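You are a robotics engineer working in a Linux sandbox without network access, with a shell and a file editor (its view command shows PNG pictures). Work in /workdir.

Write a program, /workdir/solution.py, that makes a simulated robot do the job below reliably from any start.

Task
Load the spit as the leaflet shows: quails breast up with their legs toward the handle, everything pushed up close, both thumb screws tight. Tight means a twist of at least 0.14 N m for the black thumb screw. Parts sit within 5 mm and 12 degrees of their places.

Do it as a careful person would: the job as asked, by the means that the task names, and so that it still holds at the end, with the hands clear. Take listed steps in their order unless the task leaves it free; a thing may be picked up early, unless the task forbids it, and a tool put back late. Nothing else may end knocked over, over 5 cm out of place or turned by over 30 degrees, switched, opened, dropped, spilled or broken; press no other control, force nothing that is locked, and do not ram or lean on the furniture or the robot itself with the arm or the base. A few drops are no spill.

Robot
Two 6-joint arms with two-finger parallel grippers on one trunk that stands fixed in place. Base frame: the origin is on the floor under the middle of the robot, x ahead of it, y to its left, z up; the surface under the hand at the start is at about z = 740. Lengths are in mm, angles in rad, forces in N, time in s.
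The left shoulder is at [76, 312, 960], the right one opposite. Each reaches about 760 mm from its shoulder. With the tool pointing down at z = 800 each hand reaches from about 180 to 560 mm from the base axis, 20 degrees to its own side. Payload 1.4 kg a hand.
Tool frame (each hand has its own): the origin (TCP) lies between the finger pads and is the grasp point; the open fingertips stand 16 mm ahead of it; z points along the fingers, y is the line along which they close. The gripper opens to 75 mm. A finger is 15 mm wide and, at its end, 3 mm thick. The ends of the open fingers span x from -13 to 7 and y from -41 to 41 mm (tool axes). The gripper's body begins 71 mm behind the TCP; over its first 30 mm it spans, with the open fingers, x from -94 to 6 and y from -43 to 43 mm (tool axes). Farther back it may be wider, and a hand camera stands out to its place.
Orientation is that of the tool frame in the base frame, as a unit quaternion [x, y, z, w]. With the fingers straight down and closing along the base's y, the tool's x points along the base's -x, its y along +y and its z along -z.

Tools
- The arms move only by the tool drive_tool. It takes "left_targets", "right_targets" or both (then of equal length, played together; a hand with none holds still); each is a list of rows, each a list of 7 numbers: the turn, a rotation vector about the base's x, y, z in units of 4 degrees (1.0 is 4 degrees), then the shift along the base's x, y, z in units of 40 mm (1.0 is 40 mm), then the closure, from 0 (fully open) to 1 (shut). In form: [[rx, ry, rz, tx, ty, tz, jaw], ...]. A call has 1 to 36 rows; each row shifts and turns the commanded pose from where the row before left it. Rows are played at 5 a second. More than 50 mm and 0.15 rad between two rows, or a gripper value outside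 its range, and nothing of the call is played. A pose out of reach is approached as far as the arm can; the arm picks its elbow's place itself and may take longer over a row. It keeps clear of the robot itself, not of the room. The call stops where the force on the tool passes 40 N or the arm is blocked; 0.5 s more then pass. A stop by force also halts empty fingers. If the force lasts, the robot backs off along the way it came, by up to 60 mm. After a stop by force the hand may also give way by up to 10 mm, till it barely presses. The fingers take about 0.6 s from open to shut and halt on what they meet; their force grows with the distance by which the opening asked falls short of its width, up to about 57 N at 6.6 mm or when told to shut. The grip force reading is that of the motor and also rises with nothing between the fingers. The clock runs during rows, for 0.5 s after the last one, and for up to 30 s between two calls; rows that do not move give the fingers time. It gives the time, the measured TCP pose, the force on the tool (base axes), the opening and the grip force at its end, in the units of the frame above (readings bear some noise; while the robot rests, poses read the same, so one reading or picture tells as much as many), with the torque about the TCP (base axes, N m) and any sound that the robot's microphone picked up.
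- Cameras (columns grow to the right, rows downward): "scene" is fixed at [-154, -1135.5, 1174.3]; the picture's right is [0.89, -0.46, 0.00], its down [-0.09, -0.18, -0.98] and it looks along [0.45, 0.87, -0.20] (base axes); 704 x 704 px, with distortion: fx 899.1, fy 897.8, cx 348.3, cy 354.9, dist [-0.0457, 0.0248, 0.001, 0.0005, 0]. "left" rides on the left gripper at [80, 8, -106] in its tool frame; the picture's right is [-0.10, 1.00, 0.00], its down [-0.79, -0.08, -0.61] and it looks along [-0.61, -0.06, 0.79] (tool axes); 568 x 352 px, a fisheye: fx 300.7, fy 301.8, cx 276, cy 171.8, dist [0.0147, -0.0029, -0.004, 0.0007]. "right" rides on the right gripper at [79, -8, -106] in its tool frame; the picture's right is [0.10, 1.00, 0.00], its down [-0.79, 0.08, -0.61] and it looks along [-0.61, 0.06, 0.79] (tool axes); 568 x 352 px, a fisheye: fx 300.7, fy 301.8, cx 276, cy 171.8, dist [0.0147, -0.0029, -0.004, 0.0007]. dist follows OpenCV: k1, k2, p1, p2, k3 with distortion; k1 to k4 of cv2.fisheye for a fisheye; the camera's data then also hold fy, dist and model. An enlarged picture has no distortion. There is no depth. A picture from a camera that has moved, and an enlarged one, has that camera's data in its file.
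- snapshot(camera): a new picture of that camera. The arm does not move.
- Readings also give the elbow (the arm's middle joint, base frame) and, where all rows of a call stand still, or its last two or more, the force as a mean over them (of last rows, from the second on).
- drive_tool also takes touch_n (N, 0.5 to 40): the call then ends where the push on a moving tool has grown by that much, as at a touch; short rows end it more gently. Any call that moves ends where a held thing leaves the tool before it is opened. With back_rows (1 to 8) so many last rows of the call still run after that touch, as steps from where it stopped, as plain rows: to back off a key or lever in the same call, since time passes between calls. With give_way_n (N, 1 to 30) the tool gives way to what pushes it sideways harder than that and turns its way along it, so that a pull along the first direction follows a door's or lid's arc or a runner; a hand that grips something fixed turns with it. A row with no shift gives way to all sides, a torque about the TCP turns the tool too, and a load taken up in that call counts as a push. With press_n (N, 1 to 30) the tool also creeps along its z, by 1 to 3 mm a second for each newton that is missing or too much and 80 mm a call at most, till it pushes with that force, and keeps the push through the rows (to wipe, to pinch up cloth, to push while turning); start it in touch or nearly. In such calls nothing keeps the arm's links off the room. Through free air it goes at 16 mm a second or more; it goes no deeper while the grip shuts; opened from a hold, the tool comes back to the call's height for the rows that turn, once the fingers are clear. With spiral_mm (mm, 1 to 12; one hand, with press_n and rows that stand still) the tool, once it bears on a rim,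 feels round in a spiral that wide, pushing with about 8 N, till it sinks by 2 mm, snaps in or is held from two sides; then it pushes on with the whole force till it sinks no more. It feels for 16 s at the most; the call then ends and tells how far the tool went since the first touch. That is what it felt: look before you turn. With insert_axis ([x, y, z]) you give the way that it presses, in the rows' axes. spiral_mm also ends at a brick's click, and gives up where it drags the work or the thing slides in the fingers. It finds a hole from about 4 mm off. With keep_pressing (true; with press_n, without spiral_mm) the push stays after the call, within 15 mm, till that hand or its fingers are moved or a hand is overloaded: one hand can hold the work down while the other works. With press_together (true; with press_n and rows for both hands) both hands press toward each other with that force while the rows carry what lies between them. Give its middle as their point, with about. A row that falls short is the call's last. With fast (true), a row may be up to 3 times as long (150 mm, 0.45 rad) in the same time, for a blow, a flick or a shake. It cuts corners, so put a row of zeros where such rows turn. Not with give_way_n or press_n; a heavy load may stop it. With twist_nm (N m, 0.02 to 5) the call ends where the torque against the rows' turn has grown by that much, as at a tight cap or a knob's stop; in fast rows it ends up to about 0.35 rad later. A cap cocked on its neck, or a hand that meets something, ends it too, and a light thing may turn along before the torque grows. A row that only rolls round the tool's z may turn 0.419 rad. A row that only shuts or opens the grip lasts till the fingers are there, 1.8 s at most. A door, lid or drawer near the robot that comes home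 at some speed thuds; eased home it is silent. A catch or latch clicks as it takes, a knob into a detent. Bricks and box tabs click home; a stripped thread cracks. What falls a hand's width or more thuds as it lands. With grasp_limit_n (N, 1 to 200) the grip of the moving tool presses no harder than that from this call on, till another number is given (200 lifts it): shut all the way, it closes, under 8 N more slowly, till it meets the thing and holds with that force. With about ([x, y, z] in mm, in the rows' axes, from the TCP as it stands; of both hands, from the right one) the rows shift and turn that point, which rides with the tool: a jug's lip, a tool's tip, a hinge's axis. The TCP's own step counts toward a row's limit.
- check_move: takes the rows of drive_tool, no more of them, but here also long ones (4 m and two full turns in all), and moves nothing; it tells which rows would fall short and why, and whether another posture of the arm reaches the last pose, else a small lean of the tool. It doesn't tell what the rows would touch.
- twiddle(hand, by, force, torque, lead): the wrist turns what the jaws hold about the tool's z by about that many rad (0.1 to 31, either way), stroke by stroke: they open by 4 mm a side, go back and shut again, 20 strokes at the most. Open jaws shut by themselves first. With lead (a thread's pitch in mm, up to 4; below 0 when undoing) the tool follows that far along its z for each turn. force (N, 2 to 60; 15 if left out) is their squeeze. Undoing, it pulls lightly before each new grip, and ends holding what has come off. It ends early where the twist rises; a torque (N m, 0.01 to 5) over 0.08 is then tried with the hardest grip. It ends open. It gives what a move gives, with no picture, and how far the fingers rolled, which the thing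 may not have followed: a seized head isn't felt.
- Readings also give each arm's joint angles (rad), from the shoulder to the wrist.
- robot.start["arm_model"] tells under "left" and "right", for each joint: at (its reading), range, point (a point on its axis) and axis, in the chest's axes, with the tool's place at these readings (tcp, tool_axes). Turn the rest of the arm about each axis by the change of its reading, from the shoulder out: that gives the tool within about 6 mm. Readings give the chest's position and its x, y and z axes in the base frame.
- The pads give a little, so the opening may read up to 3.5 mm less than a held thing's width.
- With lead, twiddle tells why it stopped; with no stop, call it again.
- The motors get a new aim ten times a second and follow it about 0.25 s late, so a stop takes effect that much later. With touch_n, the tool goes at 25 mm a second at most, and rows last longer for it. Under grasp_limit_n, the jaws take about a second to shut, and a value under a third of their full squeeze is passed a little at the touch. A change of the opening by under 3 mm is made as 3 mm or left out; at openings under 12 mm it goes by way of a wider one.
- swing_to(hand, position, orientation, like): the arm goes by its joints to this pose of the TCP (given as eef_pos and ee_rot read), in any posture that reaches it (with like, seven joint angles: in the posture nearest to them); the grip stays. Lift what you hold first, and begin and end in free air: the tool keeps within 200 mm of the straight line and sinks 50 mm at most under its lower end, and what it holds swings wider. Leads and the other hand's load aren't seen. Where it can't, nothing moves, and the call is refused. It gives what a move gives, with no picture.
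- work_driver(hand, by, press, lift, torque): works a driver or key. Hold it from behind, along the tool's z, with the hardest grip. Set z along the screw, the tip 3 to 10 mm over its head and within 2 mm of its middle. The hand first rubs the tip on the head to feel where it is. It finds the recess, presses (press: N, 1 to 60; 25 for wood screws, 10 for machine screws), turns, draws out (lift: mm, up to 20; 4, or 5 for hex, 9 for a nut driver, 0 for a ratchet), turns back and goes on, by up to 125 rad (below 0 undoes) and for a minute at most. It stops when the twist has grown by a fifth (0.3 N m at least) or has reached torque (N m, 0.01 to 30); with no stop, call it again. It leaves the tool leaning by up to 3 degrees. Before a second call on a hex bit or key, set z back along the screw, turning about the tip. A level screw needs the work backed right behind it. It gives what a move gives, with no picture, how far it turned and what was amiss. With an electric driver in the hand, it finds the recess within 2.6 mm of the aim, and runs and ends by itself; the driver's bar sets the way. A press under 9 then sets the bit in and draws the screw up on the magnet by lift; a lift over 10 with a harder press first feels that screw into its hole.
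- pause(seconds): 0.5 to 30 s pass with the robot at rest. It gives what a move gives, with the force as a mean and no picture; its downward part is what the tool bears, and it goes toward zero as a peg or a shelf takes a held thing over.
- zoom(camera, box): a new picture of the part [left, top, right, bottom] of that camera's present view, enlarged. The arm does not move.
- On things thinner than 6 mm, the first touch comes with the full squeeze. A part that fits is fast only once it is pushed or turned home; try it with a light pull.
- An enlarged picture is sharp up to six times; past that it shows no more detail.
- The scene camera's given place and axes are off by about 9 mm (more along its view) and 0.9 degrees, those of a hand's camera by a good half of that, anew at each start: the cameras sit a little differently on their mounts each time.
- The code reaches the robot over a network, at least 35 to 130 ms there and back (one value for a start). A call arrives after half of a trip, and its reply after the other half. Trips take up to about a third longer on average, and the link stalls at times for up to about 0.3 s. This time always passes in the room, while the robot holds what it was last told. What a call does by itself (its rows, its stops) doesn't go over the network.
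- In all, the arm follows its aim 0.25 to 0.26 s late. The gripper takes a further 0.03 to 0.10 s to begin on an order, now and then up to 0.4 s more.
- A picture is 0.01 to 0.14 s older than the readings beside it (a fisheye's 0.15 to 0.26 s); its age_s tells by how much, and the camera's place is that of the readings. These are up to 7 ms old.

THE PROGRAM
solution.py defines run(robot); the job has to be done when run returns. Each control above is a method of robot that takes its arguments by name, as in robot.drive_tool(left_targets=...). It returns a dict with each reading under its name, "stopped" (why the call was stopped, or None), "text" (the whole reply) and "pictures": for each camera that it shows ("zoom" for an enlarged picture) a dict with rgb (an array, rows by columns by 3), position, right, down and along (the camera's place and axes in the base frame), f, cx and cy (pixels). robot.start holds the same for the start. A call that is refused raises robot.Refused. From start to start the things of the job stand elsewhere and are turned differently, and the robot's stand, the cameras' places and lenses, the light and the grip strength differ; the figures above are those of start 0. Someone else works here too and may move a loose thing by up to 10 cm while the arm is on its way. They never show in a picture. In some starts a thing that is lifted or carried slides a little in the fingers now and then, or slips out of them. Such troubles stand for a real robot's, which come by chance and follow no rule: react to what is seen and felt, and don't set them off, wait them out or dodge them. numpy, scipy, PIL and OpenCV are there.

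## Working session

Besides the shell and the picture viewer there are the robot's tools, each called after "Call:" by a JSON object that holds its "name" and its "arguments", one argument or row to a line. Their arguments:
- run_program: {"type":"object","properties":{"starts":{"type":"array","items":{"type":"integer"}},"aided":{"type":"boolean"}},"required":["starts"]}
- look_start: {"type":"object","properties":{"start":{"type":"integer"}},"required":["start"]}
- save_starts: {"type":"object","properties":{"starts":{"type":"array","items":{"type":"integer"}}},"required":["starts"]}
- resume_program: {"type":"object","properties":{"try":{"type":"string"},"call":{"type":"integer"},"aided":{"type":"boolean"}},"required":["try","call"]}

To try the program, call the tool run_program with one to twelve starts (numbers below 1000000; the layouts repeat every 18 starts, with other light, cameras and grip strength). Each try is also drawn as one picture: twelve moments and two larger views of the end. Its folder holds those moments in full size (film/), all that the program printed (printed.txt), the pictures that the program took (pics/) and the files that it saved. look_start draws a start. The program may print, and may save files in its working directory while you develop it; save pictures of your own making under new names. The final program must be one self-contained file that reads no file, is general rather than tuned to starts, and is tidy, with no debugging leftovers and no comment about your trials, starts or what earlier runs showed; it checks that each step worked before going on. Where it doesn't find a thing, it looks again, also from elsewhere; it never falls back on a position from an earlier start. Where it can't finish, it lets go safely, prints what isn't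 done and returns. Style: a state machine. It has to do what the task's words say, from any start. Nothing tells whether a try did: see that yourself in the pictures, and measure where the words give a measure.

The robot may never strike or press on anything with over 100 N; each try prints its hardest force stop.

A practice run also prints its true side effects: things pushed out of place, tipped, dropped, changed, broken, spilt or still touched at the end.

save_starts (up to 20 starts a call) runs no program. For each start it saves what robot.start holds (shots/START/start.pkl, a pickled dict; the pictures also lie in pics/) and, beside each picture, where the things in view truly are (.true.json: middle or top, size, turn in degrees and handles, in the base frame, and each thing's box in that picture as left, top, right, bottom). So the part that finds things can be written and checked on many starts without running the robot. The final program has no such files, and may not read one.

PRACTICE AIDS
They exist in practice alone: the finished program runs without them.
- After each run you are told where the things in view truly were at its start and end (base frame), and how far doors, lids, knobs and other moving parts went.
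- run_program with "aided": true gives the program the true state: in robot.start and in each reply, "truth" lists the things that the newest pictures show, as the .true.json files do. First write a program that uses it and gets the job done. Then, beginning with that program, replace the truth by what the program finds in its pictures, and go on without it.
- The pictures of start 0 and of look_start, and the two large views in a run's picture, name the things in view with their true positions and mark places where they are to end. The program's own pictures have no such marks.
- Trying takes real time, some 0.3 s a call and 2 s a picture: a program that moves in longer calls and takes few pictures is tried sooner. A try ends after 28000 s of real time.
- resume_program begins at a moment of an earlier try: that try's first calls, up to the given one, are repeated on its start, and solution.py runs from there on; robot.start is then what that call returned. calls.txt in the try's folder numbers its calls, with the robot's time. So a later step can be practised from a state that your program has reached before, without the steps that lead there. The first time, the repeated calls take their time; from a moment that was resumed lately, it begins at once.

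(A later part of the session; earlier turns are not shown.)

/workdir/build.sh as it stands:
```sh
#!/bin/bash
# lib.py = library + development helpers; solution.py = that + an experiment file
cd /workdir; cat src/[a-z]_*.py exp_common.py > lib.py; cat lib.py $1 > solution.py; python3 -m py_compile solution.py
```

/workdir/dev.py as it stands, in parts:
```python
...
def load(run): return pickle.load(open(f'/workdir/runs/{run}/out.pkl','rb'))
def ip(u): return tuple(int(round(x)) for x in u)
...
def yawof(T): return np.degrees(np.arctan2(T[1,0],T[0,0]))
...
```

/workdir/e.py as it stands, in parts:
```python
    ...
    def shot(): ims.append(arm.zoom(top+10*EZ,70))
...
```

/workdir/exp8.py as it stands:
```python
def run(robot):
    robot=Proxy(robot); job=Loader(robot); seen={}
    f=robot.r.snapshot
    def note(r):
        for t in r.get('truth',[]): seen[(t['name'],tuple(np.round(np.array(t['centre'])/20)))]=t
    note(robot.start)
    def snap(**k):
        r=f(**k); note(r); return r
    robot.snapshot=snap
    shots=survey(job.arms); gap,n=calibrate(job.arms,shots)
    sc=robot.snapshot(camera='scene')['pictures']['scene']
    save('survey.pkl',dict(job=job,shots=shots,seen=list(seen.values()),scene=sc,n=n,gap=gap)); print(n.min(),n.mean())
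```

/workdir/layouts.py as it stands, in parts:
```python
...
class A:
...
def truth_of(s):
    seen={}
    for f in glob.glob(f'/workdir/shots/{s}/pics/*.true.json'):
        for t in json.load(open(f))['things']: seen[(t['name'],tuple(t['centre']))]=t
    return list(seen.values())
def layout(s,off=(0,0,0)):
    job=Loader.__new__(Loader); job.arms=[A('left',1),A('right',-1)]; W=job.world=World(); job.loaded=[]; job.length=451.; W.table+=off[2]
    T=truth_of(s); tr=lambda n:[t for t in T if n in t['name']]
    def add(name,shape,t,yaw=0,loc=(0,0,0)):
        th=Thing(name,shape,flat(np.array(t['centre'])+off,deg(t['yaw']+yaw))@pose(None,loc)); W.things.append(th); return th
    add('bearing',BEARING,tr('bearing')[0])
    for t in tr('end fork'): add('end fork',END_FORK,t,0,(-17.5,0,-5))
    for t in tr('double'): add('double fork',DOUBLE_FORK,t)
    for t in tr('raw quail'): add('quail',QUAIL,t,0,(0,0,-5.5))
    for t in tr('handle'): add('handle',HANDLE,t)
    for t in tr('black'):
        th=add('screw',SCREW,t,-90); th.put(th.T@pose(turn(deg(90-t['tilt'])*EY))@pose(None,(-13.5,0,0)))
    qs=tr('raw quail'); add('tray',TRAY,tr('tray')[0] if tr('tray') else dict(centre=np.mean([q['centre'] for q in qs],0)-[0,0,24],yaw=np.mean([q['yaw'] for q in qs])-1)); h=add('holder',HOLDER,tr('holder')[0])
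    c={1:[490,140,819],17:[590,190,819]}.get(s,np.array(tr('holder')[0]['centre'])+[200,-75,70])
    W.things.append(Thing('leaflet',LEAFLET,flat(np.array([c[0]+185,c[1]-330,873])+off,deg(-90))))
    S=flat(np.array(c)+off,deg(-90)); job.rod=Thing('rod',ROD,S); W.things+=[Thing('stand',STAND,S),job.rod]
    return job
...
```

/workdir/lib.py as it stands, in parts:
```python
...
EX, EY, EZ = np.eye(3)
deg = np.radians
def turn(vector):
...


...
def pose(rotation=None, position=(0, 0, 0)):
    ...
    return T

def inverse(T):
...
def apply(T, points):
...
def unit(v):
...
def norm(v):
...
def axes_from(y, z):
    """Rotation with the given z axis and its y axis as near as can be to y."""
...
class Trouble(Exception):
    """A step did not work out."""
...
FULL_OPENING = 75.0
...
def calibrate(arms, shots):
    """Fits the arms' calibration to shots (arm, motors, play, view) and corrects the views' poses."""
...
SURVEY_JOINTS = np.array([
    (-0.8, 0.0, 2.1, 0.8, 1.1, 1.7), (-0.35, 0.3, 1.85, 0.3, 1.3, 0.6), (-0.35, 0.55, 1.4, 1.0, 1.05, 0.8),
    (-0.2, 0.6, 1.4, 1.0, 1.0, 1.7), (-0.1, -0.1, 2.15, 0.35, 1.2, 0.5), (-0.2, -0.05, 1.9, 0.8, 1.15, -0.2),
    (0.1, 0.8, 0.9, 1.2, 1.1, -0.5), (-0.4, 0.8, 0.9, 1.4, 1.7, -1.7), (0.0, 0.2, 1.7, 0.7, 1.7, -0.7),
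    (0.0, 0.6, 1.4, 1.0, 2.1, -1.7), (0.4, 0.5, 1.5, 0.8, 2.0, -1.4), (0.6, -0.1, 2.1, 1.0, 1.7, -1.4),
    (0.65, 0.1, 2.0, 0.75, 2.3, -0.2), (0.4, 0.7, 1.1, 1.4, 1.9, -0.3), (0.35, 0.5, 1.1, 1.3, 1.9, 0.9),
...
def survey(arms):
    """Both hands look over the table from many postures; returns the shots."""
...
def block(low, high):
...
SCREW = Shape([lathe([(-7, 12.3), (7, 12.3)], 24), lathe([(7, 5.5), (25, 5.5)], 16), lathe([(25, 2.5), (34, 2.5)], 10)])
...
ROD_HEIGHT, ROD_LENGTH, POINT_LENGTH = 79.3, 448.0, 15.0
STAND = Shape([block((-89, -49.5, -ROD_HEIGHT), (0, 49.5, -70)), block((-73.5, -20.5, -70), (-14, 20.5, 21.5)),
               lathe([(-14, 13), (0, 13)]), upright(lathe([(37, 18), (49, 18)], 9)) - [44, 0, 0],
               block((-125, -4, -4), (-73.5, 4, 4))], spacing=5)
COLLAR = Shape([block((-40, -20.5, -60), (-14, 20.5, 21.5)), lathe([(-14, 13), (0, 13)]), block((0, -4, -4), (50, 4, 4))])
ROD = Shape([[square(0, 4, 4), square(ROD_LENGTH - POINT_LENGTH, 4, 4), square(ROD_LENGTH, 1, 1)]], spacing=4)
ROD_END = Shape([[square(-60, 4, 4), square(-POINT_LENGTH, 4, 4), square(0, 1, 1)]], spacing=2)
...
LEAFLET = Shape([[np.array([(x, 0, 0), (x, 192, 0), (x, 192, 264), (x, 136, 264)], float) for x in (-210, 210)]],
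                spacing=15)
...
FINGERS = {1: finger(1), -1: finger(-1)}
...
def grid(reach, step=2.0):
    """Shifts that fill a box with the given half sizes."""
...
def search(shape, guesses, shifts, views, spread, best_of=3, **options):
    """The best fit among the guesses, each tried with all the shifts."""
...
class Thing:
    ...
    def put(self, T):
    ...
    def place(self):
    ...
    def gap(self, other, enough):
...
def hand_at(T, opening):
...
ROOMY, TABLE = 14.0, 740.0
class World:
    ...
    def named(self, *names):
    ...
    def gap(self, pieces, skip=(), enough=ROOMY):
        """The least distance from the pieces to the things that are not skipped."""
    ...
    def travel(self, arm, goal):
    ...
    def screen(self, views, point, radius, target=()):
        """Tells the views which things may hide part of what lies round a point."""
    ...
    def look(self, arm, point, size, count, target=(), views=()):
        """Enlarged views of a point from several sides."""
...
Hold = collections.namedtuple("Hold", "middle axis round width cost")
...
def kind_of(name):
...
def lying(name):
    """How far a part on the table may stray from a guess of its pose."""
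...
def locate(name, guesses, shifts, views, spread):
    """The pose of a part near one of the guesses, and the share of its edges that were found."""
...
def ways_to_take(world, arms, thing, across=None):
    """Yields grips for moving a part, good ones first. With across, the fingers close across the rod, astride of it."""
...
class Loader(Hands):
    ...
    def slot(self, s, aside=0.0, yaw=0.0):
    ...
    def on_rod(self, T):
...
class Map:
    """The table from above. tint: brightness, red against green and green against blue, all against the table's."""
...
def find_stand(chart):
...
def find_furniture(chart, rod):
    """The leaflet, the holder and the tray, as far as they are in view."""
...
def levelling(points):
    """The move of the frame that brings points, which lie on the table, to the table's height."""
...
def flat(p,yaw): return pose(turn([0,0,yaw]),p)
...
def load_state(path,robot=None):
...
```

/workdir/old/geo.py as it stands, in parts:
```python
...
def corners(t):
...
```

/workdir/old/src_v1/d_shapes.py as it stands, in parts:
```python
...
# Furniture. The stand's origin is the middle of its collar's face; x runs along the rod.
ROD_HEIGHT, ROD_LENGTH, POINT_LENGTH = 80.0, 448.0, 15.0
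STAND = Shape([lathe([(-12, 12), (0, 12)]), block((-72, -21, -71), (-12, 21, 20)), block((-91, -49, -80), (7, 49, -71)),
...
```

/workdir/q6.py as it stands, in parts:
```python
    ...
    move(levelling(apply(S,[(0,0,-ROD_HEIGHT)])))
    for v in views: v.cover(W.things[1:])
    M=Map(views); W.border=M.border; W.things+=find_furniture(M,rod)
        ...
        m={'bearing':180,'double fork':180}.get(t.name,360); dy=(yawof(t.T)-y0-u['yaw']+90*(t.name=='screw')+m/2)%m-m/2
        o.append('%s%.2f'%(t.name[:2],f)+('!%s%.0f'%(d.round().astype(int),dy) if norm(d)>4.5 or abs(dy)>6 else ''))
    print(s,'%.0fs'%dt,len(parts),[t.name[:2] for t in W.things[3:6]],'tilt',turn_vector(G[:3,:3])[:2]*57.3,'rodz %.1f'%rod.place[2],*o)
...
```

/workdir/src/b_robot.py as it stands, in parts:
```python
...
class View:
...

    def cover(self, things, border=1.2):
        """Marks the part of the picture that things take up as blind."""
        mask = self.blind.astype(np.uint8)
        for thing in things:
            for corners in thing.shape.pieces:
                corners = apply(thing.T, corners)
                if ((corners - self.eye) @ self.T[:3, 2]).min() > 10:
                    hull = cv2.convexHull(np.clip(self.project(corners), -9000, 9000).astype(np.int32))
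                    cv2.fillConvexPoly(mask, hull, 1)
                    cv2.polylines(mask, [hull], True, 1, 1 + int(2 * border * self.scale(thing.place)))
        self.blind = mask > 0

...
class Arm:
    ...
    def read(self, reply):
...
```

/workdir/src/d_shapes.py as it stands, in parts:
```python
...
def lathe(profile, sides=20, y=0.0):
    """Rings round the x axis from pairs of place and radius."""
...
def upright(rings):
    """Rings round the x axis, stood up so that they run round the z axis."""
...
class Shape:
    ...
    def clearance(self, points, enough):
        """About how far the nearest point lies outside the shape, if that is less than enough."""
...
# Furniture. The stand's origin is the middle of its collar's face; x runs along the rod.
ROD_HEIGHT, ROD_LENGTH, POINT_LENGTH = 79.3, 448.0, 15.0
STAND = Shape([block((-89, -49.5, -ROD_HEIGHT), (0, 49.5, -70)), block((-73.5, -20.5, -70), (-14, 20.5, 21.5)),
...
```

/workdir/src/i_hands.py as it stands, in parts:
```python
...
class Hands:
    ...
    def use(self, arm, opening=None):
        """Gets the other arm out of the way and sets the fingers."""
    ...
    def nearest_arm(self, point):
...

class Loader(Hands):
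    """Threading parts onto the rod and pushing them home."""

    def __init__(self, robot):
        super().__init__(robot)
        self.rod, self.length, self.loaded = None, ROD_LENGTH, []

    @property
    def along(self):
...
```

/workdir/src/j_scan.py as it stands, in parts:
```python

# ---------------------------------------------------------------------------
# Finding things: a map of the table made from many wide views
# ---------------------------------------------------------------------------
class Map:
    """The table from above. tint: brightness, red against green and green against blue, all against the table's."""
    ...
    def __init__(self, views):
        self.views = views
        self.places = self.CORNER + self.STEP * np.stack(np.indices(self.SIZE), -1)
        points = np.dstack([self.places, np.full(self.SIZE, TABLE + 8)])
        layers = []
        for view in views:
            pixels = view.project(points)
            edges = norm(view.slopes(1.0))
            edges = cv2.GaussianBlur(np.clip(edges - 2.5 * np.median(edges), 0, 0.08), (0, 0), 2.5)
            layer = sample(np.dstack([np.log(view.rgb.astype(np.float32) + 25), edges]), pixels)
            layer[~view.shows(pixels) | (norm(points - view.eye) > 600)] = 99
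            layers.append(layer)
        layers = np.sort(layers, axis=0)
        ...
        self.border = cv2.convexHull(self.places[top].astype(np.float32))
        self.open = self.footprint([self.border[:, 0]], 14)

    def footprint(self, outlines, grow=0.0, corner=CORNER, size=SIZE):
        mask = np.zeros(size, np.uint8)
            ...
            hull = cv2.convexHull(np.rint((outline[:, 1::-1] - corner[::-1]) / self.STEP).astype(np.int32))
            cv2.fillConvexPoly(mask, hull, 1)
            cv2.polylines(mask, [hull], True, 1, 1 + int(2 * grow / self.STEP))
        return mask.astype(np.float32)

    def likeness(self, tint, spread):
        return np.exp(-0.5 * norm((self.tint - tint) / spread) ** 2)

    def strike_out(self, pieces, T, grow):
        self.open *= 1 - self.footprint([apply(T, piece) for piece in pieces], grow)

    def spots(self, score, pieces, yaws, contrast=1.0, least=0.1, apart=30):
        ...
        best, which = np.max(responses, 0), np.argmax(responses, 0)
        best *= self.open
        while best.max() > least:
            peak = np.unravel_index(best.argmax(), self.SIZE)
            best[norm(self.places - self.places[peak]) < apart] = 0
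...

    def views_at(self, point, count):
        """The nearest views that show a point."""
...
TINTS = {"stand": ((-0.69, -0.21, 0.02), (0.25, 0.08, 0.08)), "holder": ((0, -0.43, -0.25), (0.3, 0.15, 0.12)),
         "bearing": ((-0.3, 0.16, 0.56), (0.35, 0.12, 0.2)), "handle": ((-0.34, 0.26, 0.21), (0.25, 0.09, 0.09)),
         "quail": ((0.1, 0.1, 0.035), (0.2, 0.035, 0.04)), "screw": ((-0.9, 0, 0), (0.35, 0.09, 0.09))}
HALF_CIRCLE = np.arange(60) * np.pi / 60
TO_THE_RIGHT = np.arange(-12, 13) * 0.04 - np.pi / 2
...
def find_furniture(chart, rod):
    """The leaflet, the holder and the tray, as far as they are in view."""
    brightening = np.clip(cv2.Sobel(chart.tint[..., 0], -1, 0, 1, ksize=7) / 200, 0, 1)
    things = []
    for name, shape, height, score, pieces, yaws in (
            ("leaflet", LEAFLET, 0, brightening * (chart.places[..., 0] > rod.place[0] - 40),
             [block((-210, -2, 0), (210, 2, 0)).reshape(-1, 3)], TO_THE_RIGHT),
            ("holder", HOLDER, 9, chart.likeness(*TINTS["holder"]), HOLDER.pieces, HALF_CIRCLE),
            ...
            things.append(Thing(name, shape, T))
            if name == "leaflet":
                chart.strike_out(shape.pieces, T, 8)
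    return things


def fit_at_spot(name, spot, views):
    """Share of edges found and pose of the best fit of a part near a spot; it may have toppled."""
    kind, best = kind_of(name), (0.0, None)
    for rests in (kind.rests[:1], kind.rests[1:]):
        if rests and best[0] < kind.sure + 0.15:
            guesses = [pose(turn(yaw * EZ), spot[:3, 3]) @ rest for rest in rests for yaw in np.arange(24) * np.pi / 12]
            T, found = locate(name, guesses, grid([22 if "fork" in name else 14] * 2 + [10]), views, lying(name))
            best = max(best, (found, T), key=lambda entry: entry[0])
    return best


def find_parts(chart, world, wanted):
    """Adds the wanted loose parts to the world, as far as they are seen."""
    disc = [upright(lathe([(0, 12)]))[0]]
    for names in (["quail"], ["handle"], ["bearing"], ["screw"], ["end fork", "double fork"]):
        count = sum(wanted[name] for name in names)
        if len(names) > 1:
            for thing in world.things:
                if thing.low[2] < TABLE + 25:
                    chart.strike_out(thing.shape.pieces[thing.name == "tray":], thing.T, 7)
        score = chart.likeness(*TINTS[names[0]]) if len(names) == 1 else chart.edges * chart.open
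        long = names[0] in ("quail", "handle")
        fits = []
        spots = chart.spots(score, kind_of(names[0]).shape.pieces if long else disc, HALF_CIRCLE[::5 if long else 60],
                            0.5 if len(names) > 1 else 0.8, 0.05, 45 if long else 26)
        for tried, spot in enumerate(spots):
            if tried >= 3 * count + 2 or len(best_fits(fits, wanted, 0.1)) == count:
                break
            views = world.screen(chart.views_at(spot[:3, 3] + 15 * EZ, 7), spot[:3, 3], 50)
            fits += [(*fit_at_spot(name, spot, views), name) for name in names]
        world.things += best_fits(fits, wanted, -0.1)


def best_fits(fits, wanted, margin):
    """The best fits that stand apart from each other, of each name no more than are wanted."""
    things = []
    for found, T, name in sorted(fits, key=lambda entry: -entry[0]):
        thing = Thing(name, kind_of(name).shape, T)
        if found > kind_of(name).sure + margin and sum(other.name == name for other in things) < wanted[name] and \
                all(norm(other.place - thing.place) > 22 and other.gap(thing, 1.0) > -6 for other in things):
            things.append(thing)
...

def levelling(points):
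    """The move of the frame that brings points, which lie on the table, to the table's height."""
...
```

```bash
cd /workdir && python3 - <<'E'
p='/workdir/src/j_scan.py'; s=open(p).read()
a=s.index('def fit_at_spot'); b=s.index('def levelling')
s=s[:a]+'''def fit_at_spot(name, spot, views):
    """Share of edges found and pose of the best fit of a part near a spot; it may have toppled."""
    kind, fits = kind_of(name), []
    for rests in (kind.rests[:1], kind.rests[1:]):
        if rests and not any(found > WELL_SEEN for _, found in fits):
            guesses = [pose(turn(yaw * EZ), spot[:3, 3]) @ rest for rest in rests for yaw in np.arange(24) * np.pi / 12]
            fits.append(locate(name, guesses, grid([24 if "fork" in name else 14] * 2 + [10]), views, lying(name)))
    return max(fits, key=lambda result: result[1])[::-1]


def find_parts(chart, world, wanted):
    """Adds the wanted loose parts to the world, as far as they are seen."""
    disc = [upright(lathe([(0, 12)]))[0]]
    for names in (["quail"], ["handle"], ["bearing"], ["screw"], ["end fork", "double fork"]):
        count, long, fits = sum(wanted[name] for name in names), names[0] in ("quail", "handle"), []
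        for thing in world.things if len(names) > 1 else ():
            if thing.low[2] < TABLE + 25:
                chart.strike_out(thing.shape.pieces[thing.name == "tray":], thing.T, 7)
        score = chart.likeness(*TINTS[names[0]]) if len(names) == 1 else chart.edges * chart.open
        spots = chart.spots(score, kind_of(names[0]).shape.pieces if long else disc, HALF_CIRCLE[::5 if long else 60],
                            0.4 if len(names) > 1 else 0.8, 0.05, 45 if long else 24)
        for spot in itertools.islice(spots, 3 * count + 2):
            good = best_fits(fits, wanted, FAIRLY_SEEN)
            if len(good) == count:
                break
            if all(thing.shape.clearance(apply(inverse(thing.T), [spot[:3, 3] + 12 * EZ]), 9) >= 9 for thing in good):
                views = world.screen(chart.views_at(spot[:3, 3] + 15 * EZ, 7), spot[:3, 3], 50)
                fits += [(*fit_at_spot(name, spot, views), name) for name in names]
        world.things += best_fits(fits, wanted, BARELY_SEEN)


def best_fits(fits, wanted, least):
    """The best fits that stand apart from each other, of each name no more than are wanted."""
    things = []
    for found, T, name in sorted(fits, key=lambda entry: -entry[0]):
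        thing = Thing(name, kind_of(name).shape, T)
        if found > least and sum(other.name == name for other in things) < wanted[name] and \\
                all(norm(other.place - thing.place) > 22 and other.gap(thing, 1.0) > -6 for other in things):
            things.append(thing)
    return things


'''+s[b:]
s=s.replace('HALF_CIRCLE = ','BARELY_SEEN, FAIRLY_SEEN, WELL_SEEN = 0.33, 0.45, 0.6\nHALF_CIRCLE = ')
s=s.replace('''        self.open = self.footprint([self.border[:, 0]], 14)
''','''        self.open = self.footprint([self.border[:, 0]], 12)
        self.edges *= cv2.erode(self.open, np.ones((25, 25), np.uint8), borderValue=0)
''')
open(p,'w').write(s)
p='/workdir/src/b_robot.py'; s=open(p).read()
s=s.replace('''                if ((corners - self.eye) @ self.T[:3, 2]).min() > 10:''','''                if ((corners - self.eye) @ self.T[:3, 2]).min() > 10 and corners[:, 2].max() > above:''').replace('def cover(self, things, border=1.2):','def cover(self, things, above=0.0, border=1.2):').replace('that things take up as blind."""','that things take up as blind, but for pieces that are not above a height."""')
open(p,'w').write(s)
p='/workdir/src/d_shapes.py'; s=open(p).read(); s=s.replace('= 79.3, 448','= 80.0, 448'); open(p,'w').write(s)
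p='/workdir/q6.py'; s=open(p).read(); s=s.replace('v.cover(W.things[1:])','v.cover(W.things[1:],TABLE+25)').replace("or abs(dy)>6","or abs(dy)>6 and t.name!='screw'"); open(p,'w').write(s)
E
./build.sh exp8.py; python3 q6.py 0 1 2 3 4 5 6 7 8 > v/a.txt 2>&1 & python3 q6.py 9 10 11 12 13 14 15 16 17 > v/b.txt 2>&1; wait; cat v/a.txt v/b.txt
```

```text
0 50s 11 ['le', 'ho', 'tr'] tilt [ 0.2 -1.1] rodz 821.3 qu0.65 qu0.65 qu0.63 ha0.71 be0.52 sc0.71 sc0.69 do0.67 en0.57 en0.54 do0.51
1 41s 11 ['le', 'ho', 'tr'] tilt [ 0.1 -0.9] rodz 821.0 qu0.68 qu0.63 qu0.44 ha0.76 be0.51 sc0.65 sc0.59 en0.62 do0.61 do0.53 en0.51
2 58s 11 ['le', 'ho', 'tr'] tilt [ 0.  -0.3] rodz 819.1 qu0.69 qu0.66 qu0.34![ 4  9 -5]9 ha0.78 be0.48 sc0.75 sc0.65 do0.65 do0.58 en0.55 en0.54
3 39s 11 ['le', 'ho', 'tr'] tilt [ 0.2 -0.6] rodz 820.5 qu0.72 qu0.68 qu0.65 ha0.71 be0.52 sc0.61 sc0.57 do0.64 en0.57 do0.57 en0.57
4 51s 11 ['le', 'ho', 'tr'] tilt [ 0.1 -0.8] rodz 820.6 qu0.71 qu0.70 qu0.60 ha0.83 be0.50 sc0.61 sc0.52 en0.60![ 170 -110   10]14 en0.52 do0.48 do0.43![ -48 -238   -2]85
     qu[ 444 -278] 0.70 qu[458 -18] 0.60 qu[ 452 -148] 0.71 ha[ 322 -188] 0.83 be[522 344] 0.50 sc[418 196] 0.61 sc[306 374] 0.52 en[316 192] 0.37 do[316 192] 0.48 en[596 428] 0.52 do[596 428] 0.37 en[542 242] 0.34 do[542 242] 0.39 en[400 362] 0.48 do[400 362] 0.31 en[518 242] 0.29 do[518 242] 0.42 en[486  24] 0.38 do[486  24] 0.43 en[518 500] 0.42 do[518 500] 0.32 en[778 326] 0.60 do[778 326] 0.38 en[486  60] 0.32 do[486  60] 0.29
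5 36s 11 ['le', 'ho', 'tr'] tilt [-0.1 -0.6] rodz 820.4 qu0.63 qu0.60 qu0.58 ha0.75 be0.46 sc0.69 sc0.63 en0.59 en0.53 do0.51 do0.51
6 35s 11 ['le', 'ho', 'tr'] tilt [ 0.1 -0.6] rodz 820.4 qu0.66 qu0.60 qu0.58 ha0.80 be0.49 sc0.71 sc0.68 do0.58 en0.56 en0.51 do0.50
7 37s 11 ['le', 'ho', 'tr'] tilt [ 0.  -0.7] rodz 819.9 qu0.72 qu0.68 qu0.63 ha0.74 be0.59 sc0.84 sc0.71 do0.69 en0.68 en0.67 do0.58
8 28s 11 ['le', 'ho', 'tr'] tilt [ 0.1 -0.3] rodz 819.9 qu0.65 qu0.62 qu0.57 ha0.68 be0.52 sc0.64 sc0.63 do0.61 en0.55 en0.54 do0.51
9 39s 11 ['le', 'ho', 'tr'] tilt [ 0.1 -0.8] rodz 819.5 qu0.68 qu0.66 qu0.64 ha0.79 be0.55 sc0.71 sc0.60 en0.58 en0.53 do0.52 do0.51
10 35s 11 ['le', 'ho', 'tr'] tilt [ 0.4 -0.8] rodz 820.3 qu0.67 qu0.66 qu0.57 ha0.78 be0.55 sc0.66 sc0.62 do0.73 en0.63 do0.63 en0.57
11 42s 11 ['le', 'ho', 'tr'] tilt [ 0.2 -0.7] rodz 820.8 qu0.70 qu0.67 qu0.62 ha0.85 be0.55 sc0.74 sc0.69 do0.65 do0.65 en0.62 en0.56
12 43s 11 ['le', 'ho', 'tr'] tilt [-0.  -0.4] rodz 820.0 qu0.72 qu0.67 qu0.59 ha0.76 be0.41 sc0.53 sc0.53 do0.54 en0.53 do0.51 en0.50
13 34s 11 ['le', 'ho', 'tr'] tilt [ 0.  -0.8] rodz 820.0 qu0.69 qu0.67 qu0.61 ha0.81 be0.61 sc0.60 sc0.55 do0.55 en0.54 en0.54 do0.52
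14 34s 11 ['le', 'ho', 'tr'] tilt [ 0.1 -0.7] rodz 820.3 qu0.71 qu0.63 qu0.62 ha0.74 be0.48 sc0.61 sc0.56 en0.52 do0.50 do0.50 en0.46
15 56s 11 ['le', 'ho', 'tr'] tilt [ 0.1 -0.8] rodz 820.7 qu0.64 qu0.63 qu0.33![-3  5 -1]-9 ha0.78 be0.54 sc0.69 sc0.60 en0.61 do0.59 do0.57 en0.55
16 60s 9 ['le', 'ho', 'tr'] tilt [ 0.1 -0.2] rodz 819.6 qu0.67 qu0.59 ha0.74 be0.55 sc0.63 sc0.61 en0.55 en0.55![ 288 -441    2]-134 do0.51
     qu[656 620] 0.12 qu[472 -36] 0.59 qu[588 478] 0.05 qu[610 620] 0.13 qu[596 432] 0.08 qu[554 570] 0.08 qu[ 468 -150] 0.67 qu[702 624] 0.13 qu[616 514] 0.03 qu[660 566] 0.06 ha[ 572 -426] 0.74 be[418 416] 0.55 sc[430 156] 0.61 sc[510 390] 0.63 en[482 472] 0.55 do[482 472] 0.34 en[344 472] 0.53 do[344 472] 0.31 en[770 150] 0.33 do[770 150] 0.27 en[734 -30] 0.00 do[734 -30] 0.00 en[582 192] 0.45 do[582 192] 0.51 en[732 -64] 0.00 do[732 -64] 0.00 en[778 194] 0.29 do[778 194] 0.28 en[760 104] 0.26 do[760 104] 0.27 en[732  -6] 0.46 do[732  -6] 0.00 en[ 822 -192] 0.00 do[ 822 -192] 0.00 en[732 -88] 0.00 do[732 -88] 0.00 en[754  32] 0.55 do[754  32] 0.43 en[ 814 -216] 0.00 do[ 814 -216] 0.00 en[756 -10] 0.02 do[756 -10] 0.00
17 41s 11 ['le', 'ho', 'tr'] tilt [ 0.1 -0.8] rodz 820.4 qu0.70 qu0.66 qu0.64 ha0.75 be0.59 sc0.64 sc0.47![222 -55 -20]20 do0.63 en0.62 en0.55 do0.48
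     qu[ 430 -194] 0.66 qu[ 442 -318] 0.70 qu[ 456 -440] 0.64 ha[ 644 -130] 0.75 be[508 254] 0.59 sc[416 368] 0.64 sc[ 614 -134] 0.29 sc[632 278] 0.43 sc[ 594 -702] 0.29 sc[664  84] 0.43 sc[ 564 -702] 0.24 sc[626 196] 0.47 en[568 326] 0.55 do[568 326] 0.29 en[428  70] 0.48 do[428  70] 0.63 en[660  92] 0.36 do[660  92] 0.48 en[606   2] 0.62 do[606   2] 0.32
```

```bash
cd /workdir && cat > q5.py <<'E'
from dev import *
ims=[]
for s in (4,16,17,2):
    D=load_state(f'surveys/{s}.pkl'); views=[x[3] for x in D['shots']]; S=find_stand(Map(views)); G=levelling(apply(S,[(0,0,-80)])); S=G@S
    for v in views: v.T=G@v.T; v.cover([Thing('',STAND,S),Thing('',ROD,S)],765)
    M=Map(views); e=M.edges.copy(); th=find_furniture(M,Thing('',ROD,S))
    im=np.clip(128+M.tint*[120,400,300],0,255).astype(np.uint8)
    for t in th:
        for p in apply(t.T,t.shape.hull): cv2.circle(im,ip(((p[:2]-M.CORNER)/2)[::-1]),0,(255,255,255),-1)
    ims.append(np.hstack([(np.dstack([e,e,np.maximum(e,M.likeness(*TINTS['screw']))])*255).astype(np.uint8),im])[::-1,::-1])
cv2.imwrite('v/a.png',np.vstack(ims))
E
python3 q5.py
```

```text
(no output)
```

View /workdir/v/a.png

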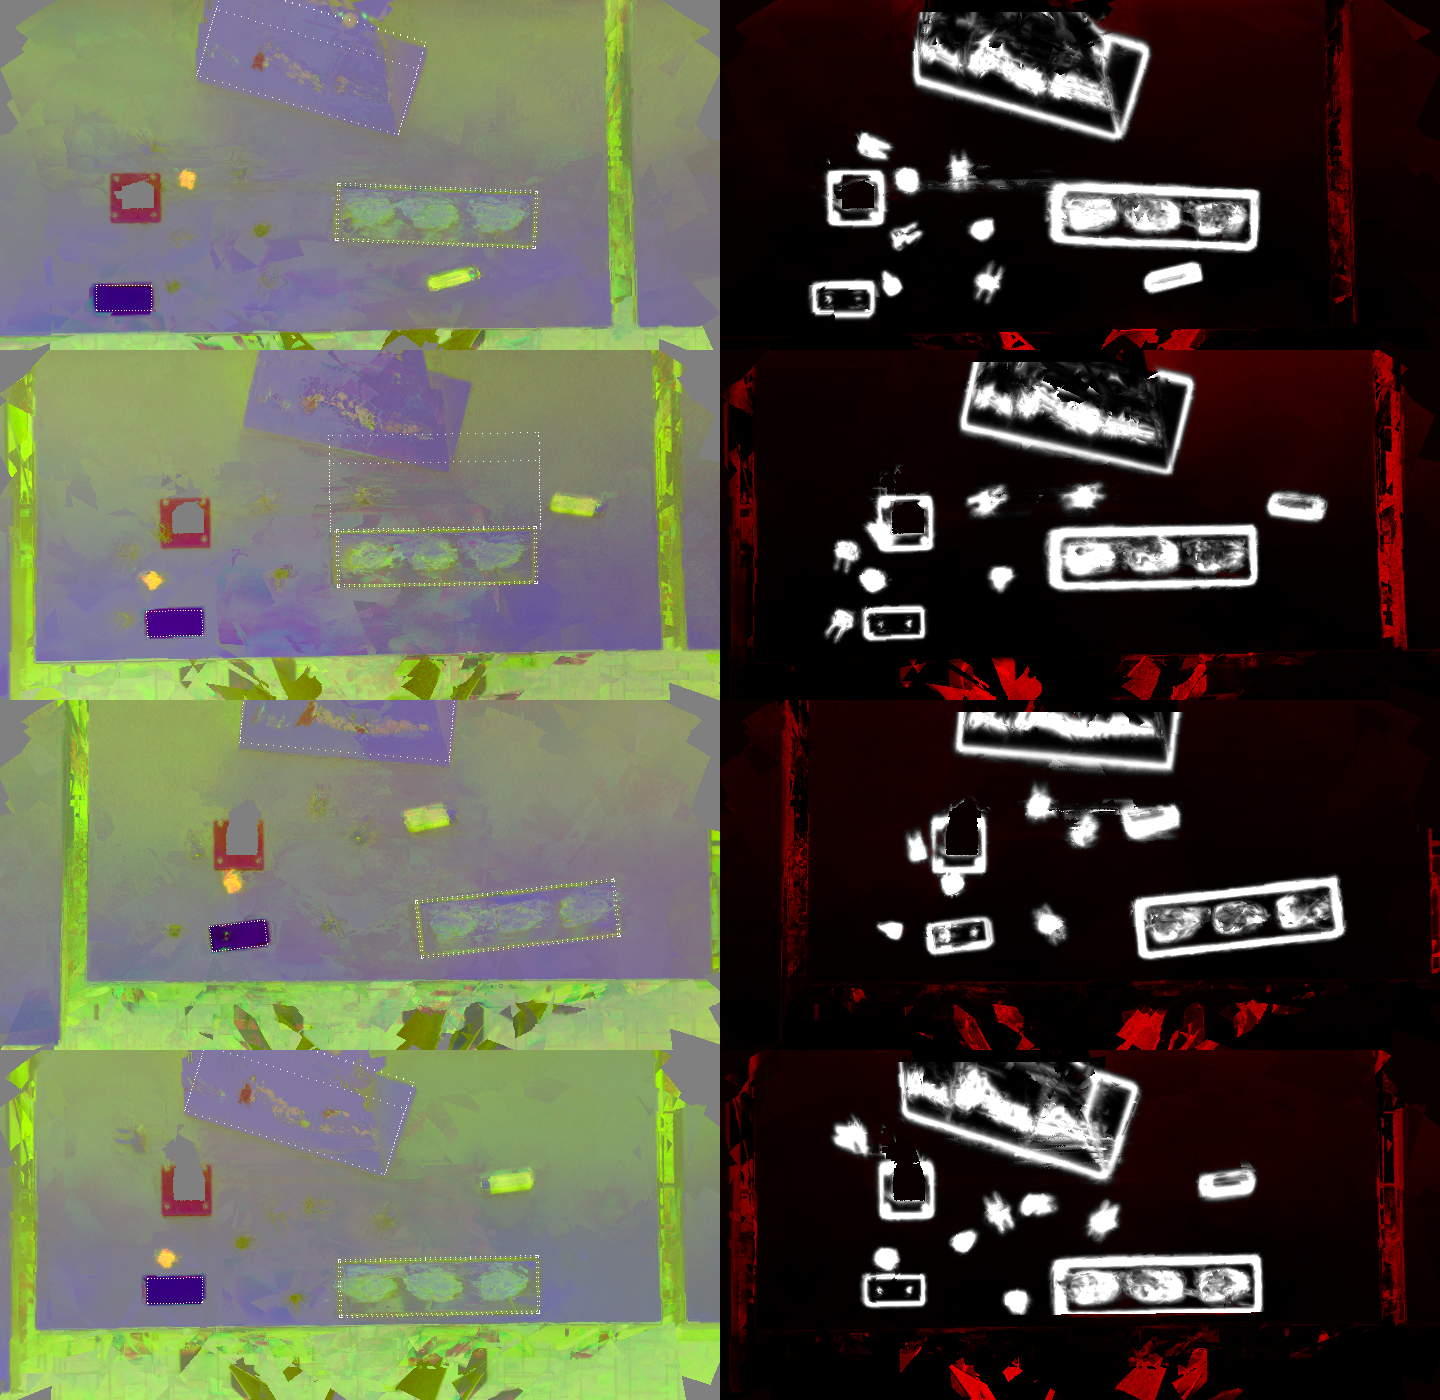

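```bash
cd /workdir && python3 - <<'E'
p='/workdir/src/j_scan.py'; s=open(p).read()
s=s.replace('''    def footprint(self, outlines, grow=0.0, corner=CORNER, size=SIZE):''','''    def footprint(self, outlines, grow=0.0, corner=CORNER, size=SIZE, filled=True):''').replace("cv2.fillConvexPoly(mask, hull, 1)\n","cv2.fillConvexPoly(mask, hull, int(filled))\n")
s=s.replace('''    def strike_out(self, pieces, T, grow):
        self.open *= 1 - self.footprint([apply(T, piece) for piece in pieces], grow)''','''    def strike_out(self, thing):
        """Takes a thing out of the search; of one that parts may lie on, only its edge."""
        if thing.name == "leaflet":
            self.open *= 1 - self.footprint([apply(thing.T, [(-210, 0, 0), (210, 0, 0), (290, 400, 0), (-290, 400, 0)])], 10)
        elif thing.name in ("stand", "holder", "tray"):
            self.edges *= 1 - self.footprint([apply(thing.T, thing.shape.pieces[0])], 9, filled=False)
        elif thing.low[2] < TABLE + 25:
            self.open *= 1 - self.footprint([apply(thing.T, piece) for piece in thing.shape.pieces], 8)''')
s=s.replace('''        return np.exp(-0.5 * norm((self.tint - tint) / spread) ** 2)''','''        """Where the map has about a tint, near edges."""
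        return np.exp(-0.5 * norm((self.tint - tint) / spread) ** 2) * np.minimum(8 * cv2.blur(self.edges, (21, 21)), 1)''')
s=s.replace('''        best *= self.open
        while best.max() > least:
            peak = np.unravel_index(best.argmax(), self.SIZE)''','''        while (best * self.open).max() > least:
            peak = np.unravel_index((best * self.open).argmax(), self.SIZE)''')
s=s.replace('BARELY_SEEN, FAIRLY_SEEN, WELL_SEEN = 0.33, 0.45, 0.6\n','')
s=s.replace('''    brightening = np.clip(cv2.Sobel(chart.tint[..., 0], -1, 0, 1, ksize=7) / 200, 0, 1)
''','''    brightness = cv2.blur(chart.tint[..., 0], (5, 15))
    brightening = np.clip((np.roll(brightness, -11, 0) - np.roll(brightness, 11, 0)) / 0.25, 0, 1) * chart.edges
''').replace("block((-210, -2, 0), (210, 2, 0))","block((-210, -1, 0), (210, 1, 0))")
s=s.replace('''            if name == "leaflet":
                chart.strike_out(shape.pieces, T, 8)
''','''            chart.strike_out(things[-1])
''')
a=s.index('def fit_at_spot'); b=s.index('def levelling')
s=s[:a]+'''def fit_at_spot(name, spot, views):
    """Share of edges found and pose of the best fit of a part near a spot; it may have toppled."""
    kind, fits = kind_of(name), []
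    for rests in (kind.rests[:1], kind.rests[1:]):
        if rests and not any(found > kind.sure + 0.2 for _, found in fits):
            guesses = [pose(turn(yaw * EZ), spot) @ rest for rest in rests for yaw in np.arange(24) * np.pi / 12]
            fits.append(locate(name, guesses, grid([24 if "fork" in name else 16] * 2 + [10]), views, lying(name)))
    return max(fits, key=lambda result: result[1])[::-1]


'''+s[b:]+'''

PARTS = collections.Counter({"quail": 3, "handle": 1, "bearing": 1, "screw": 2, "end fork": 2, "double fork": 2})


class Finder(Hands):
    """Finding the spit and its parts."""

    def __init__(self, robot):
        super().__init__(robot)
        self.rod, self.length = None, ROD_LENGTH

    def move_frame(self, move, views):
        for view in views:
            view.T = move @ view.T
        for thing in self.world.things[1:]:
            thing.put(move @ thing.T)
        for arm in self.arms:
            arm.base = move @ arm.base

    def look_round(self):
        """Calibrates the arms and finds everything for the first time."""
        self.world, self.rod = World(), None
        shots = survey(self.arms)
        calibrate(self.arms, shots)
        views = [shot[3] for shot in shots]
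        T = find_stand(Map(views))
        self.rod = Thing("rod", ROD, T)
        self.world.things += [Thing("stand", STAND, T), self.rod]
        self.move_frame(levelling(apply(T, [-ROD_HEIGHT * EZ])), views)
        self.take_stock(views)
        feet = [thing.place - (kind_of(thing.name).rests[0][2, 3] + 4 * (thing.name == "quail")) * EZ
                for thing in self.world.named(*PARTS)]
        self.move_frame(levelling(np.array(feet + [self.rod.place - ROD_HEIGHT * EZ])), views)
        self.measure_rod()

    def look_again(self):
        """Finds the parts that are not where they were thought to be."""
        for arm in self.arms:
            self.use(arm, FULL_OPENING)
        for arm in self.arms:
            self.world.travel(arm, SURVEY_JOINTS[0])
        views = [shot[3] for shot in survey(self.arms)]
        self.take_stock(views)

    def take_stock(self, views):
        world = self.world
        for view in views:
            view.cover([thing for thing in world.things[1:] if thing.high[2] > TABLE + 75 and thing.name != "leaflet"], TABLE + 25)
        chart = Map(views)
        world.border = chart.border
        world.things = [thing for thing in world.things if thing.name not in ("leaflet", "holder", "tray")]
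        world.things += find_furniture(chart, self.rod)
        for thing in world.named(*PARTS):
            near = world.screen(chart.views_at(thing.place, 7), thing.place, 50, [thing])
            if thing.low[2] < TABLE + 25 and locate(thing.name, [thing.T], grid([4, 4, 0]), near, lying(thing.name))[1] < 0.42:
                world.things.remove(thing)
        for thing in world.things[1:]:
            chart.strike_out(thing)
        for name in ("quail", "handle", "bearing", "screw", None):
            long = name in ("quail", "handle")
            spots = chart.spots(chart.likeness(*TINTS[name]) if name else chart.edges * chart.open,
                                kind_of(name).shape.pieces if long else upright(lathe([(0, 12)])),
                                HALF_CIRCLE[::5 if long else 60], 0.7 if name else 0.4, 0.12, 40 if long else 22)
            for spot in itertools.islice(spots, PARTS[name] + 2 if name else 12):
                names = [lacking for lacking in self.lacking() if name in (lacking, None)]
                for thing in self.identify(spot[:3, 3], names) if names else ():
                    world.things.append(thing)
                    chart.strike_out(thing)

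    def lacking(self):
        return list(PARTS - collections.Counter(thing.name for thing in self.world.things))

    def identify(self, spot, names):
        """Looks at a spot from close by; returns the part that lies there, if it is one of those named."""
        arm = self.nearest_arm(spot)
        self.use(arm, FULL_OPENING)
        views = self.world.screen(self.world.look(arm, spot + 16 * EZ, 150, 3, distance=230), spot, 70)
        found, T, name = max(((*fit_at_spot(name, spot, views), name) for name in names), key=lambda entry: entry[0])
        thing = Thing(name, kind_of(name).shape, T)
        return [thing] * (found > kind_of(name).sure and self.world.gap([thing], enough=1.0) > -8)

    def measure_rod(self):
        stand, = self.world.named("stand")
        ends = []
        for arm, shape, s, size, reach in ((self.arms[0], COLLAR, 0, 110, [8, 8, 6]),
                                           (self.arms[1], ROD_END, ROD_LENGTH, 130, [26, 14, 8])):
            guess = self.rod.T @ pose(None, s * EX)
            self.use(arm, FULL_OPENING)
            views = self.world.look(arm, apply(guess, (-15 if s else 10, 0, 0)), size, 3, [self.rod])
            T, found = search(shape, [guess], grid(reach), views, (0.02, 0.01, 0.03, 8, 8, 8))
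            if found < 0.35:
                raise Trouble("the rod is not seen clearly")
            ends.append(T[:3, 3])
        along = unit(ends[1] - ends[0])
        self.length = norm(ends[1] - ends[0])
        self.rod.put(pose(axes_from(np.cross(EZ, along), np.cross(along, np.cross(EZ, along))), ends[0]))
        stand.put(self.rod.T)
'''
open(p,'w').write(s)
p='/workdir/src/i_hands.py'; s=open(p).read()
a=s.index('\n\n# ---------------------------------------------------------------------------\n# Working along the rod')
open('/workdir/src/k_rod.py','w').write(s[a:].replace('class Loader(Hands)','class Loader(Finder)').replace('self.rod, self.length, self.loaded = None, ROD_LENGTH, []','self.loaded = []')); open(p,'w').write(s[:a])
E
./build.sh exp8.py; cat > q5.py <<'E'
from layouts import *
out={}
for s in range(18):
    D=load_state(f'surveys/{s}.pkl'); views=[x[3] for x in D['shots']]; S=find_stand(Map(views)); G=levelling(apply(S,[(0,0,-80)])); S=G@S
    for v in views: v.T=G@v.T; v.cover([Thing('',STAND,S),Thing('',ROD,S)],765)
    M=Map(views); th={t.name:t for t in find_furniture(M,Thing('',ROD,S))}
    tr=truth_of(s); h=[t for t in tr if 'holder' in t['name']][0]; c=np.array({1:[490,140,819],17:[590,190,819]}.get(s,np.array(h['centre'])+[200,-75,70]),float)
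    c[1]=round((S[1,3]-th['holder'].place[1]+h['centre'][1]-40)/50)*50+40
    q=np.mean([t['centre'] for t in tr if 'raw' in t['name']],0); a=th['tray'].place-S[:3,3]; b=q-c; dy=np.arctan2(b[1],b[0])-np.arctan2(a[1],a[0])
    F=pose(turn(dy*EZ),c)@pose(None,-S[:3,3]); L=F@th['leaflet'].T; B=apply(F,np.c_[M.border[:,0],np.zeros(len(M.border))])[:,:2]
    out[s]=dict(collar=c,leaflet=flat([*L[:2,3],740],deg(yawof(L))),border=B.astype(np.float32)[:,None]); print(s,c,L[:2,3],'%.0f'%yawof(L),'dyaw %.1f'%np.degrees(dy),'edge %.0f'%B[:,0].min())
pickle.dump(out,open('surveys/furniture.pkl','wb'))
E
sed -i 's/; W.table+=off\[2\]//' layouts.py; python3 q5.py
```

```text
0 [540. 340. 819.] [608.1 -68.7] -88 dyaw 1.6 edge 276
1 [490. 240. 819.] [685.   41.9] -92 dyaw 0.3 edge 229
2 [590. 290. 819.] [681.8 141.8] -108 dyaw -0.6 edge 327
3 [540. 240. 819.] [711.7 -80.6] -94 dyaw 1.2 edge 278
4 [490. 390. 819.] [669.5 112.2] -107 dyaw -0.7 edge 230
5 [540. 240. 819.] [ 665.5 -166.1] -85 dyaw -0.5 edge 277
6 [490. 290. 819.] [570.3 -16.2] -102 dyaw 0.4 edge 230
7 [540. 340. 819.] [666.3  42.6] -76 dyaw -0.4 edge 277
8 [540. 340. 819.] [637.5  -9.8] -78 dyaw -0.7 edge 279
9 [540. 140. 819.] [680.7 -63.4] -91 dyaw -0.9 edge 278
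10 [540. 240. 819.] [ 671.8 -154.7] -86 dyaw 0.7 edge 278
11 [540. 290. 819.] [751.    7.5] -96 dyaw 0.5 edge 277
12 [640. 340. 819.] [767.6 108.4] -95 dyaw -2.2 edge 375
13 [590. 340. 819.] [784.5 202.5] -89 dyaw 1.7 edge 327
14 [590. 240. 819.] [807.8 -19.6] -92 dyaw 2.0 edge 327
15 [490. 340. 819.] [643.   27.2] -100 dyaw -0.6 edge 229
16 [540. 290. 819.] [685.3  14. ] -104 dyaw -1.3 edge 277
17 [590. 190. 819.] [773.5  27.2] -95 dyaw -0.2 edge 327
```

```bash
cd /workdir && python3 - <<'E'
p='/workdir/layouts.py'; s=open(p).read()
a=s.index("    c={1:"); b=s.index("    S=flat(")
s=s[:a]+"    F=pickle.load(open('/workdir/surveys/furniture.pkl','rb'))[s]; c=F['collar']+[0,0,1]; W.things.append(Thing('leaflet',LEAFLET,F['leaflet'])); W.border=F['border']\n"+s[b:]
s=s[:s.index("PARTS=(")]
s=s.replace("""    for f in glob.glob(f'/workdir/shots/{s}/pics/*.true.json'):
        for t in json.load(open(f))['things']: seen[(t['name'],tuple(t['centre']))]=t
    return list(seen.values())""","""    return pickle.load(open(f'/workdir/surveys/seen.pkl','rb'))[s]""")
s=s.replace("""        th=add('screw',SCREW,t,-90); th.put(th.T@pose(turn(deg(90-t['tilt'])*EY))@pose(None,(-13.5,0,0)))""","""        J=load_state(f'/workdir/surveys/job{s}.pkl'); P=np.array(t['centre'])-job0(s)+J.rod.place; m=min(J.world.named('screw'),key=lambda k:norm(k.place-P))
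        R=m.T[:3,:3] if norm(m.place-P)<50 else turn(np.pi/2*EY); W.things.append(Thing('screw',SCREW,pose(R,t['centre'])@pose(None,(-13.5,0,0))))""")
s=s.replace("def layout(","def job0(s): return pickle.load(open('/workdir/surveys/furniture.pkl','rb'))[s]['collar']\ndef layout(")
open(p,'w').write(s)
E
python3 - <<'E'
import pickle
pickle.dump({s:pickle.load(open(f'/workdir/surveys/map{s}.pkl','rb'))[1] for s in range(18)},open('/workdir/surveys/seen.pkl','wb'))
E
rm surveys/map*.pkl; cat > t2.py <<'E'
from layouts import *
def tines(name): return [Hold((x,y,0),EX,True,3,0.6) for x in {'end fork':(26,36),'double fork':(-32,-22,22,32)}.get(name,()) for y in(-10.5,10.5)]
def fg(thing,hold,R):
    middle=apply(thing.T,hold.middle); x,y,z=((apply(thing.T,thing.shape.points)-middle)@R).T
    for depth in (9,6.5,4,2,0,-2,-4,-6):
        back=np.interp(depth-z,(0,27,49,60),(-7,-34,-67,-96)); thick=np.interp(depth-z,(0,27,49,60),(3,8,15,21))
        under=(z<depth+1.5)&(x<6.5)&(x>back-2); own=np.abs(y)<hold.width/2+8
        swept=y[under&own]; borne=y[own&(z<depth-2.5)&(x<3.5)&(x>back+1)]
        if not len(borne) or min(borne.max(),-borne.min())<(0.35 if hold.width<5 else 0.47 if hold.round else .4)*hold.width: return
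        width,c,spare=np.ptp(swept),(swept.max()+swept.min())/2,11.
        if (np.abs(y-c)<width/2+spare/2+thick+2)[under&~own].any() or width+spare>75: continue
        tool=pose(R,middle+R@(-2,c,depth-16))
        if min(p.low[2] for p in hand_at(tool,width+spare))>TABLE+2.5: yield tool,width,depth
def explore(job,t):
    W=job.world; out=[]
    for az,tilt,spin in itertools.product(np.arange(-6,7)*.26,np.arange(0,8)*.17,np.arange(24)*np.pi/12):
        if tilt==0 and az: continue
        R=turn(tilt*np.array([np.sin(az),-np.cos(az),0]))@turn(spin*EZ)@np.diag([-1.,1,-1])
        able=[a for a in job.arms if a.reach(pose(R,t.place-25*R[:,2]),.0) is not None]
        if not able: continue
        for hold in kind_of(t.name).holds+tines(t.name):
            al=abs(R[:,1]@t.T[:3,:3]@hold.axis); askew=np.arcsin(min(al,1)) if hold.round else np.arccos(min(al,1))
            if askew>(.5 if hold.round else .8): continue
            for tool,w,depth in fg(t,hold,R):
                if not any(a.reach(tool,.05) is not None for a in able): break
                g=W.gap(hand_at(tool,w+11)+hand_at(tool,w)[:2],(t,),10.)
                if g>2.5:
                    r=apply(inverse(tool),job.slot(job.on_rod(tool)[0,3])[:3,3]); ast=W.gap([Thing('',FINGERS[1],tool)],(t,),1.)<1 
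                    kind='astride' if ast else 'over' if (np.cross(job.along,R[:,2])@(tool[:3,3]-job.rod.place))*np.cross(job.along,R[:,2])[0]>0 else 'under'
                    out.append((kind+('-tine' if hold.width<5 else ''),g,askew,tilt)); break
    return out
for s in map(int,sys.argv[1:]):
    job=layout(s); W=job.world
    for t in W.named(*PARTS):
        T=list(itertools.islice(ways_to_take(W,job.arms,t),12)); c=min([k.cost for k in T],default=99)
        if c>3:
            o=explore(job,t); ks=sorted({k[0] for k in o})
            print(s,'%s %s dx%d s%d y%d: %d c%.1f |'%(t.name,t.place[:2].astype(int),*job.on_rod(t.T)[[1,0],3],yawof(job.on_rod(t.T)),len(T),c),*['%s %d g%.0f'%(k,sum(e[0]==k for e in o),max(e[1] for e in o if e[0]==k)) for k in ks],flush=True)
E
python3 t2.py 0 1 2 3 4 5 6 7 8 9 10 11 > v/a.txt 2>&1 & python3 t2.py 12 13 14 15 16 17 > v/b.txt 2>&1; wait; cat v/a.txt v/b.txt
```

```text
3 double fork [638  38] dx98 s202 y21: 5 c3.1 | over 11 g10 over-tine 27 g10
5 double fork [ 552 -114] dx12 s354 y101: 0 c99.0 | astride 1 g3 over-tine 30 g10 under-tine 10 g10
5 screw [639 154] dx99 s85 y59: 12 c3.2 | over 44 g10
8 double fork [534 233] dx-6 s106 y-13: 2 c3.8 | astride 4 g8 under 5 g6 under-tine 135 g10
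9 double fork [583  13] dx43 s127 y-42: 0 c99.0 | over-tine 2 g3
10 screw [592 219] dx52 s20 y-63: 0 c99.0 | over 7 g7
11 double fork [552 243] dx12 s46 y-45: 0 c99.0 | over-tine 6 g6 under-tine 19 g10
13 double fork [625 145] dx35 s194 y149: 0 c99.0 | over 2 g5
14 end fork [631  11] dx41 s228 y-152: 0 c99.0 | astride 1 g7
14 double fork [635 104] dx45 s136 y-69: 1 c5.2 | over-tine 1 g6
16 double fork [581 174] dx41 s115 y-158: 0 c99.0 | over 5 g6 over-tine 1 g3
16 double fork [585 -15] dx45 s305 y-163: 0 c99.0 |
17 end fork [606  -3] dx16 s193 y47: 0 c99.0 |
17 double fork [673  79] dx83 s111 y-90: 0 c99.0 | over 2 g7
17 handle [ 634 -146] dx44 s336 y-169: 0 c99.0 |
```

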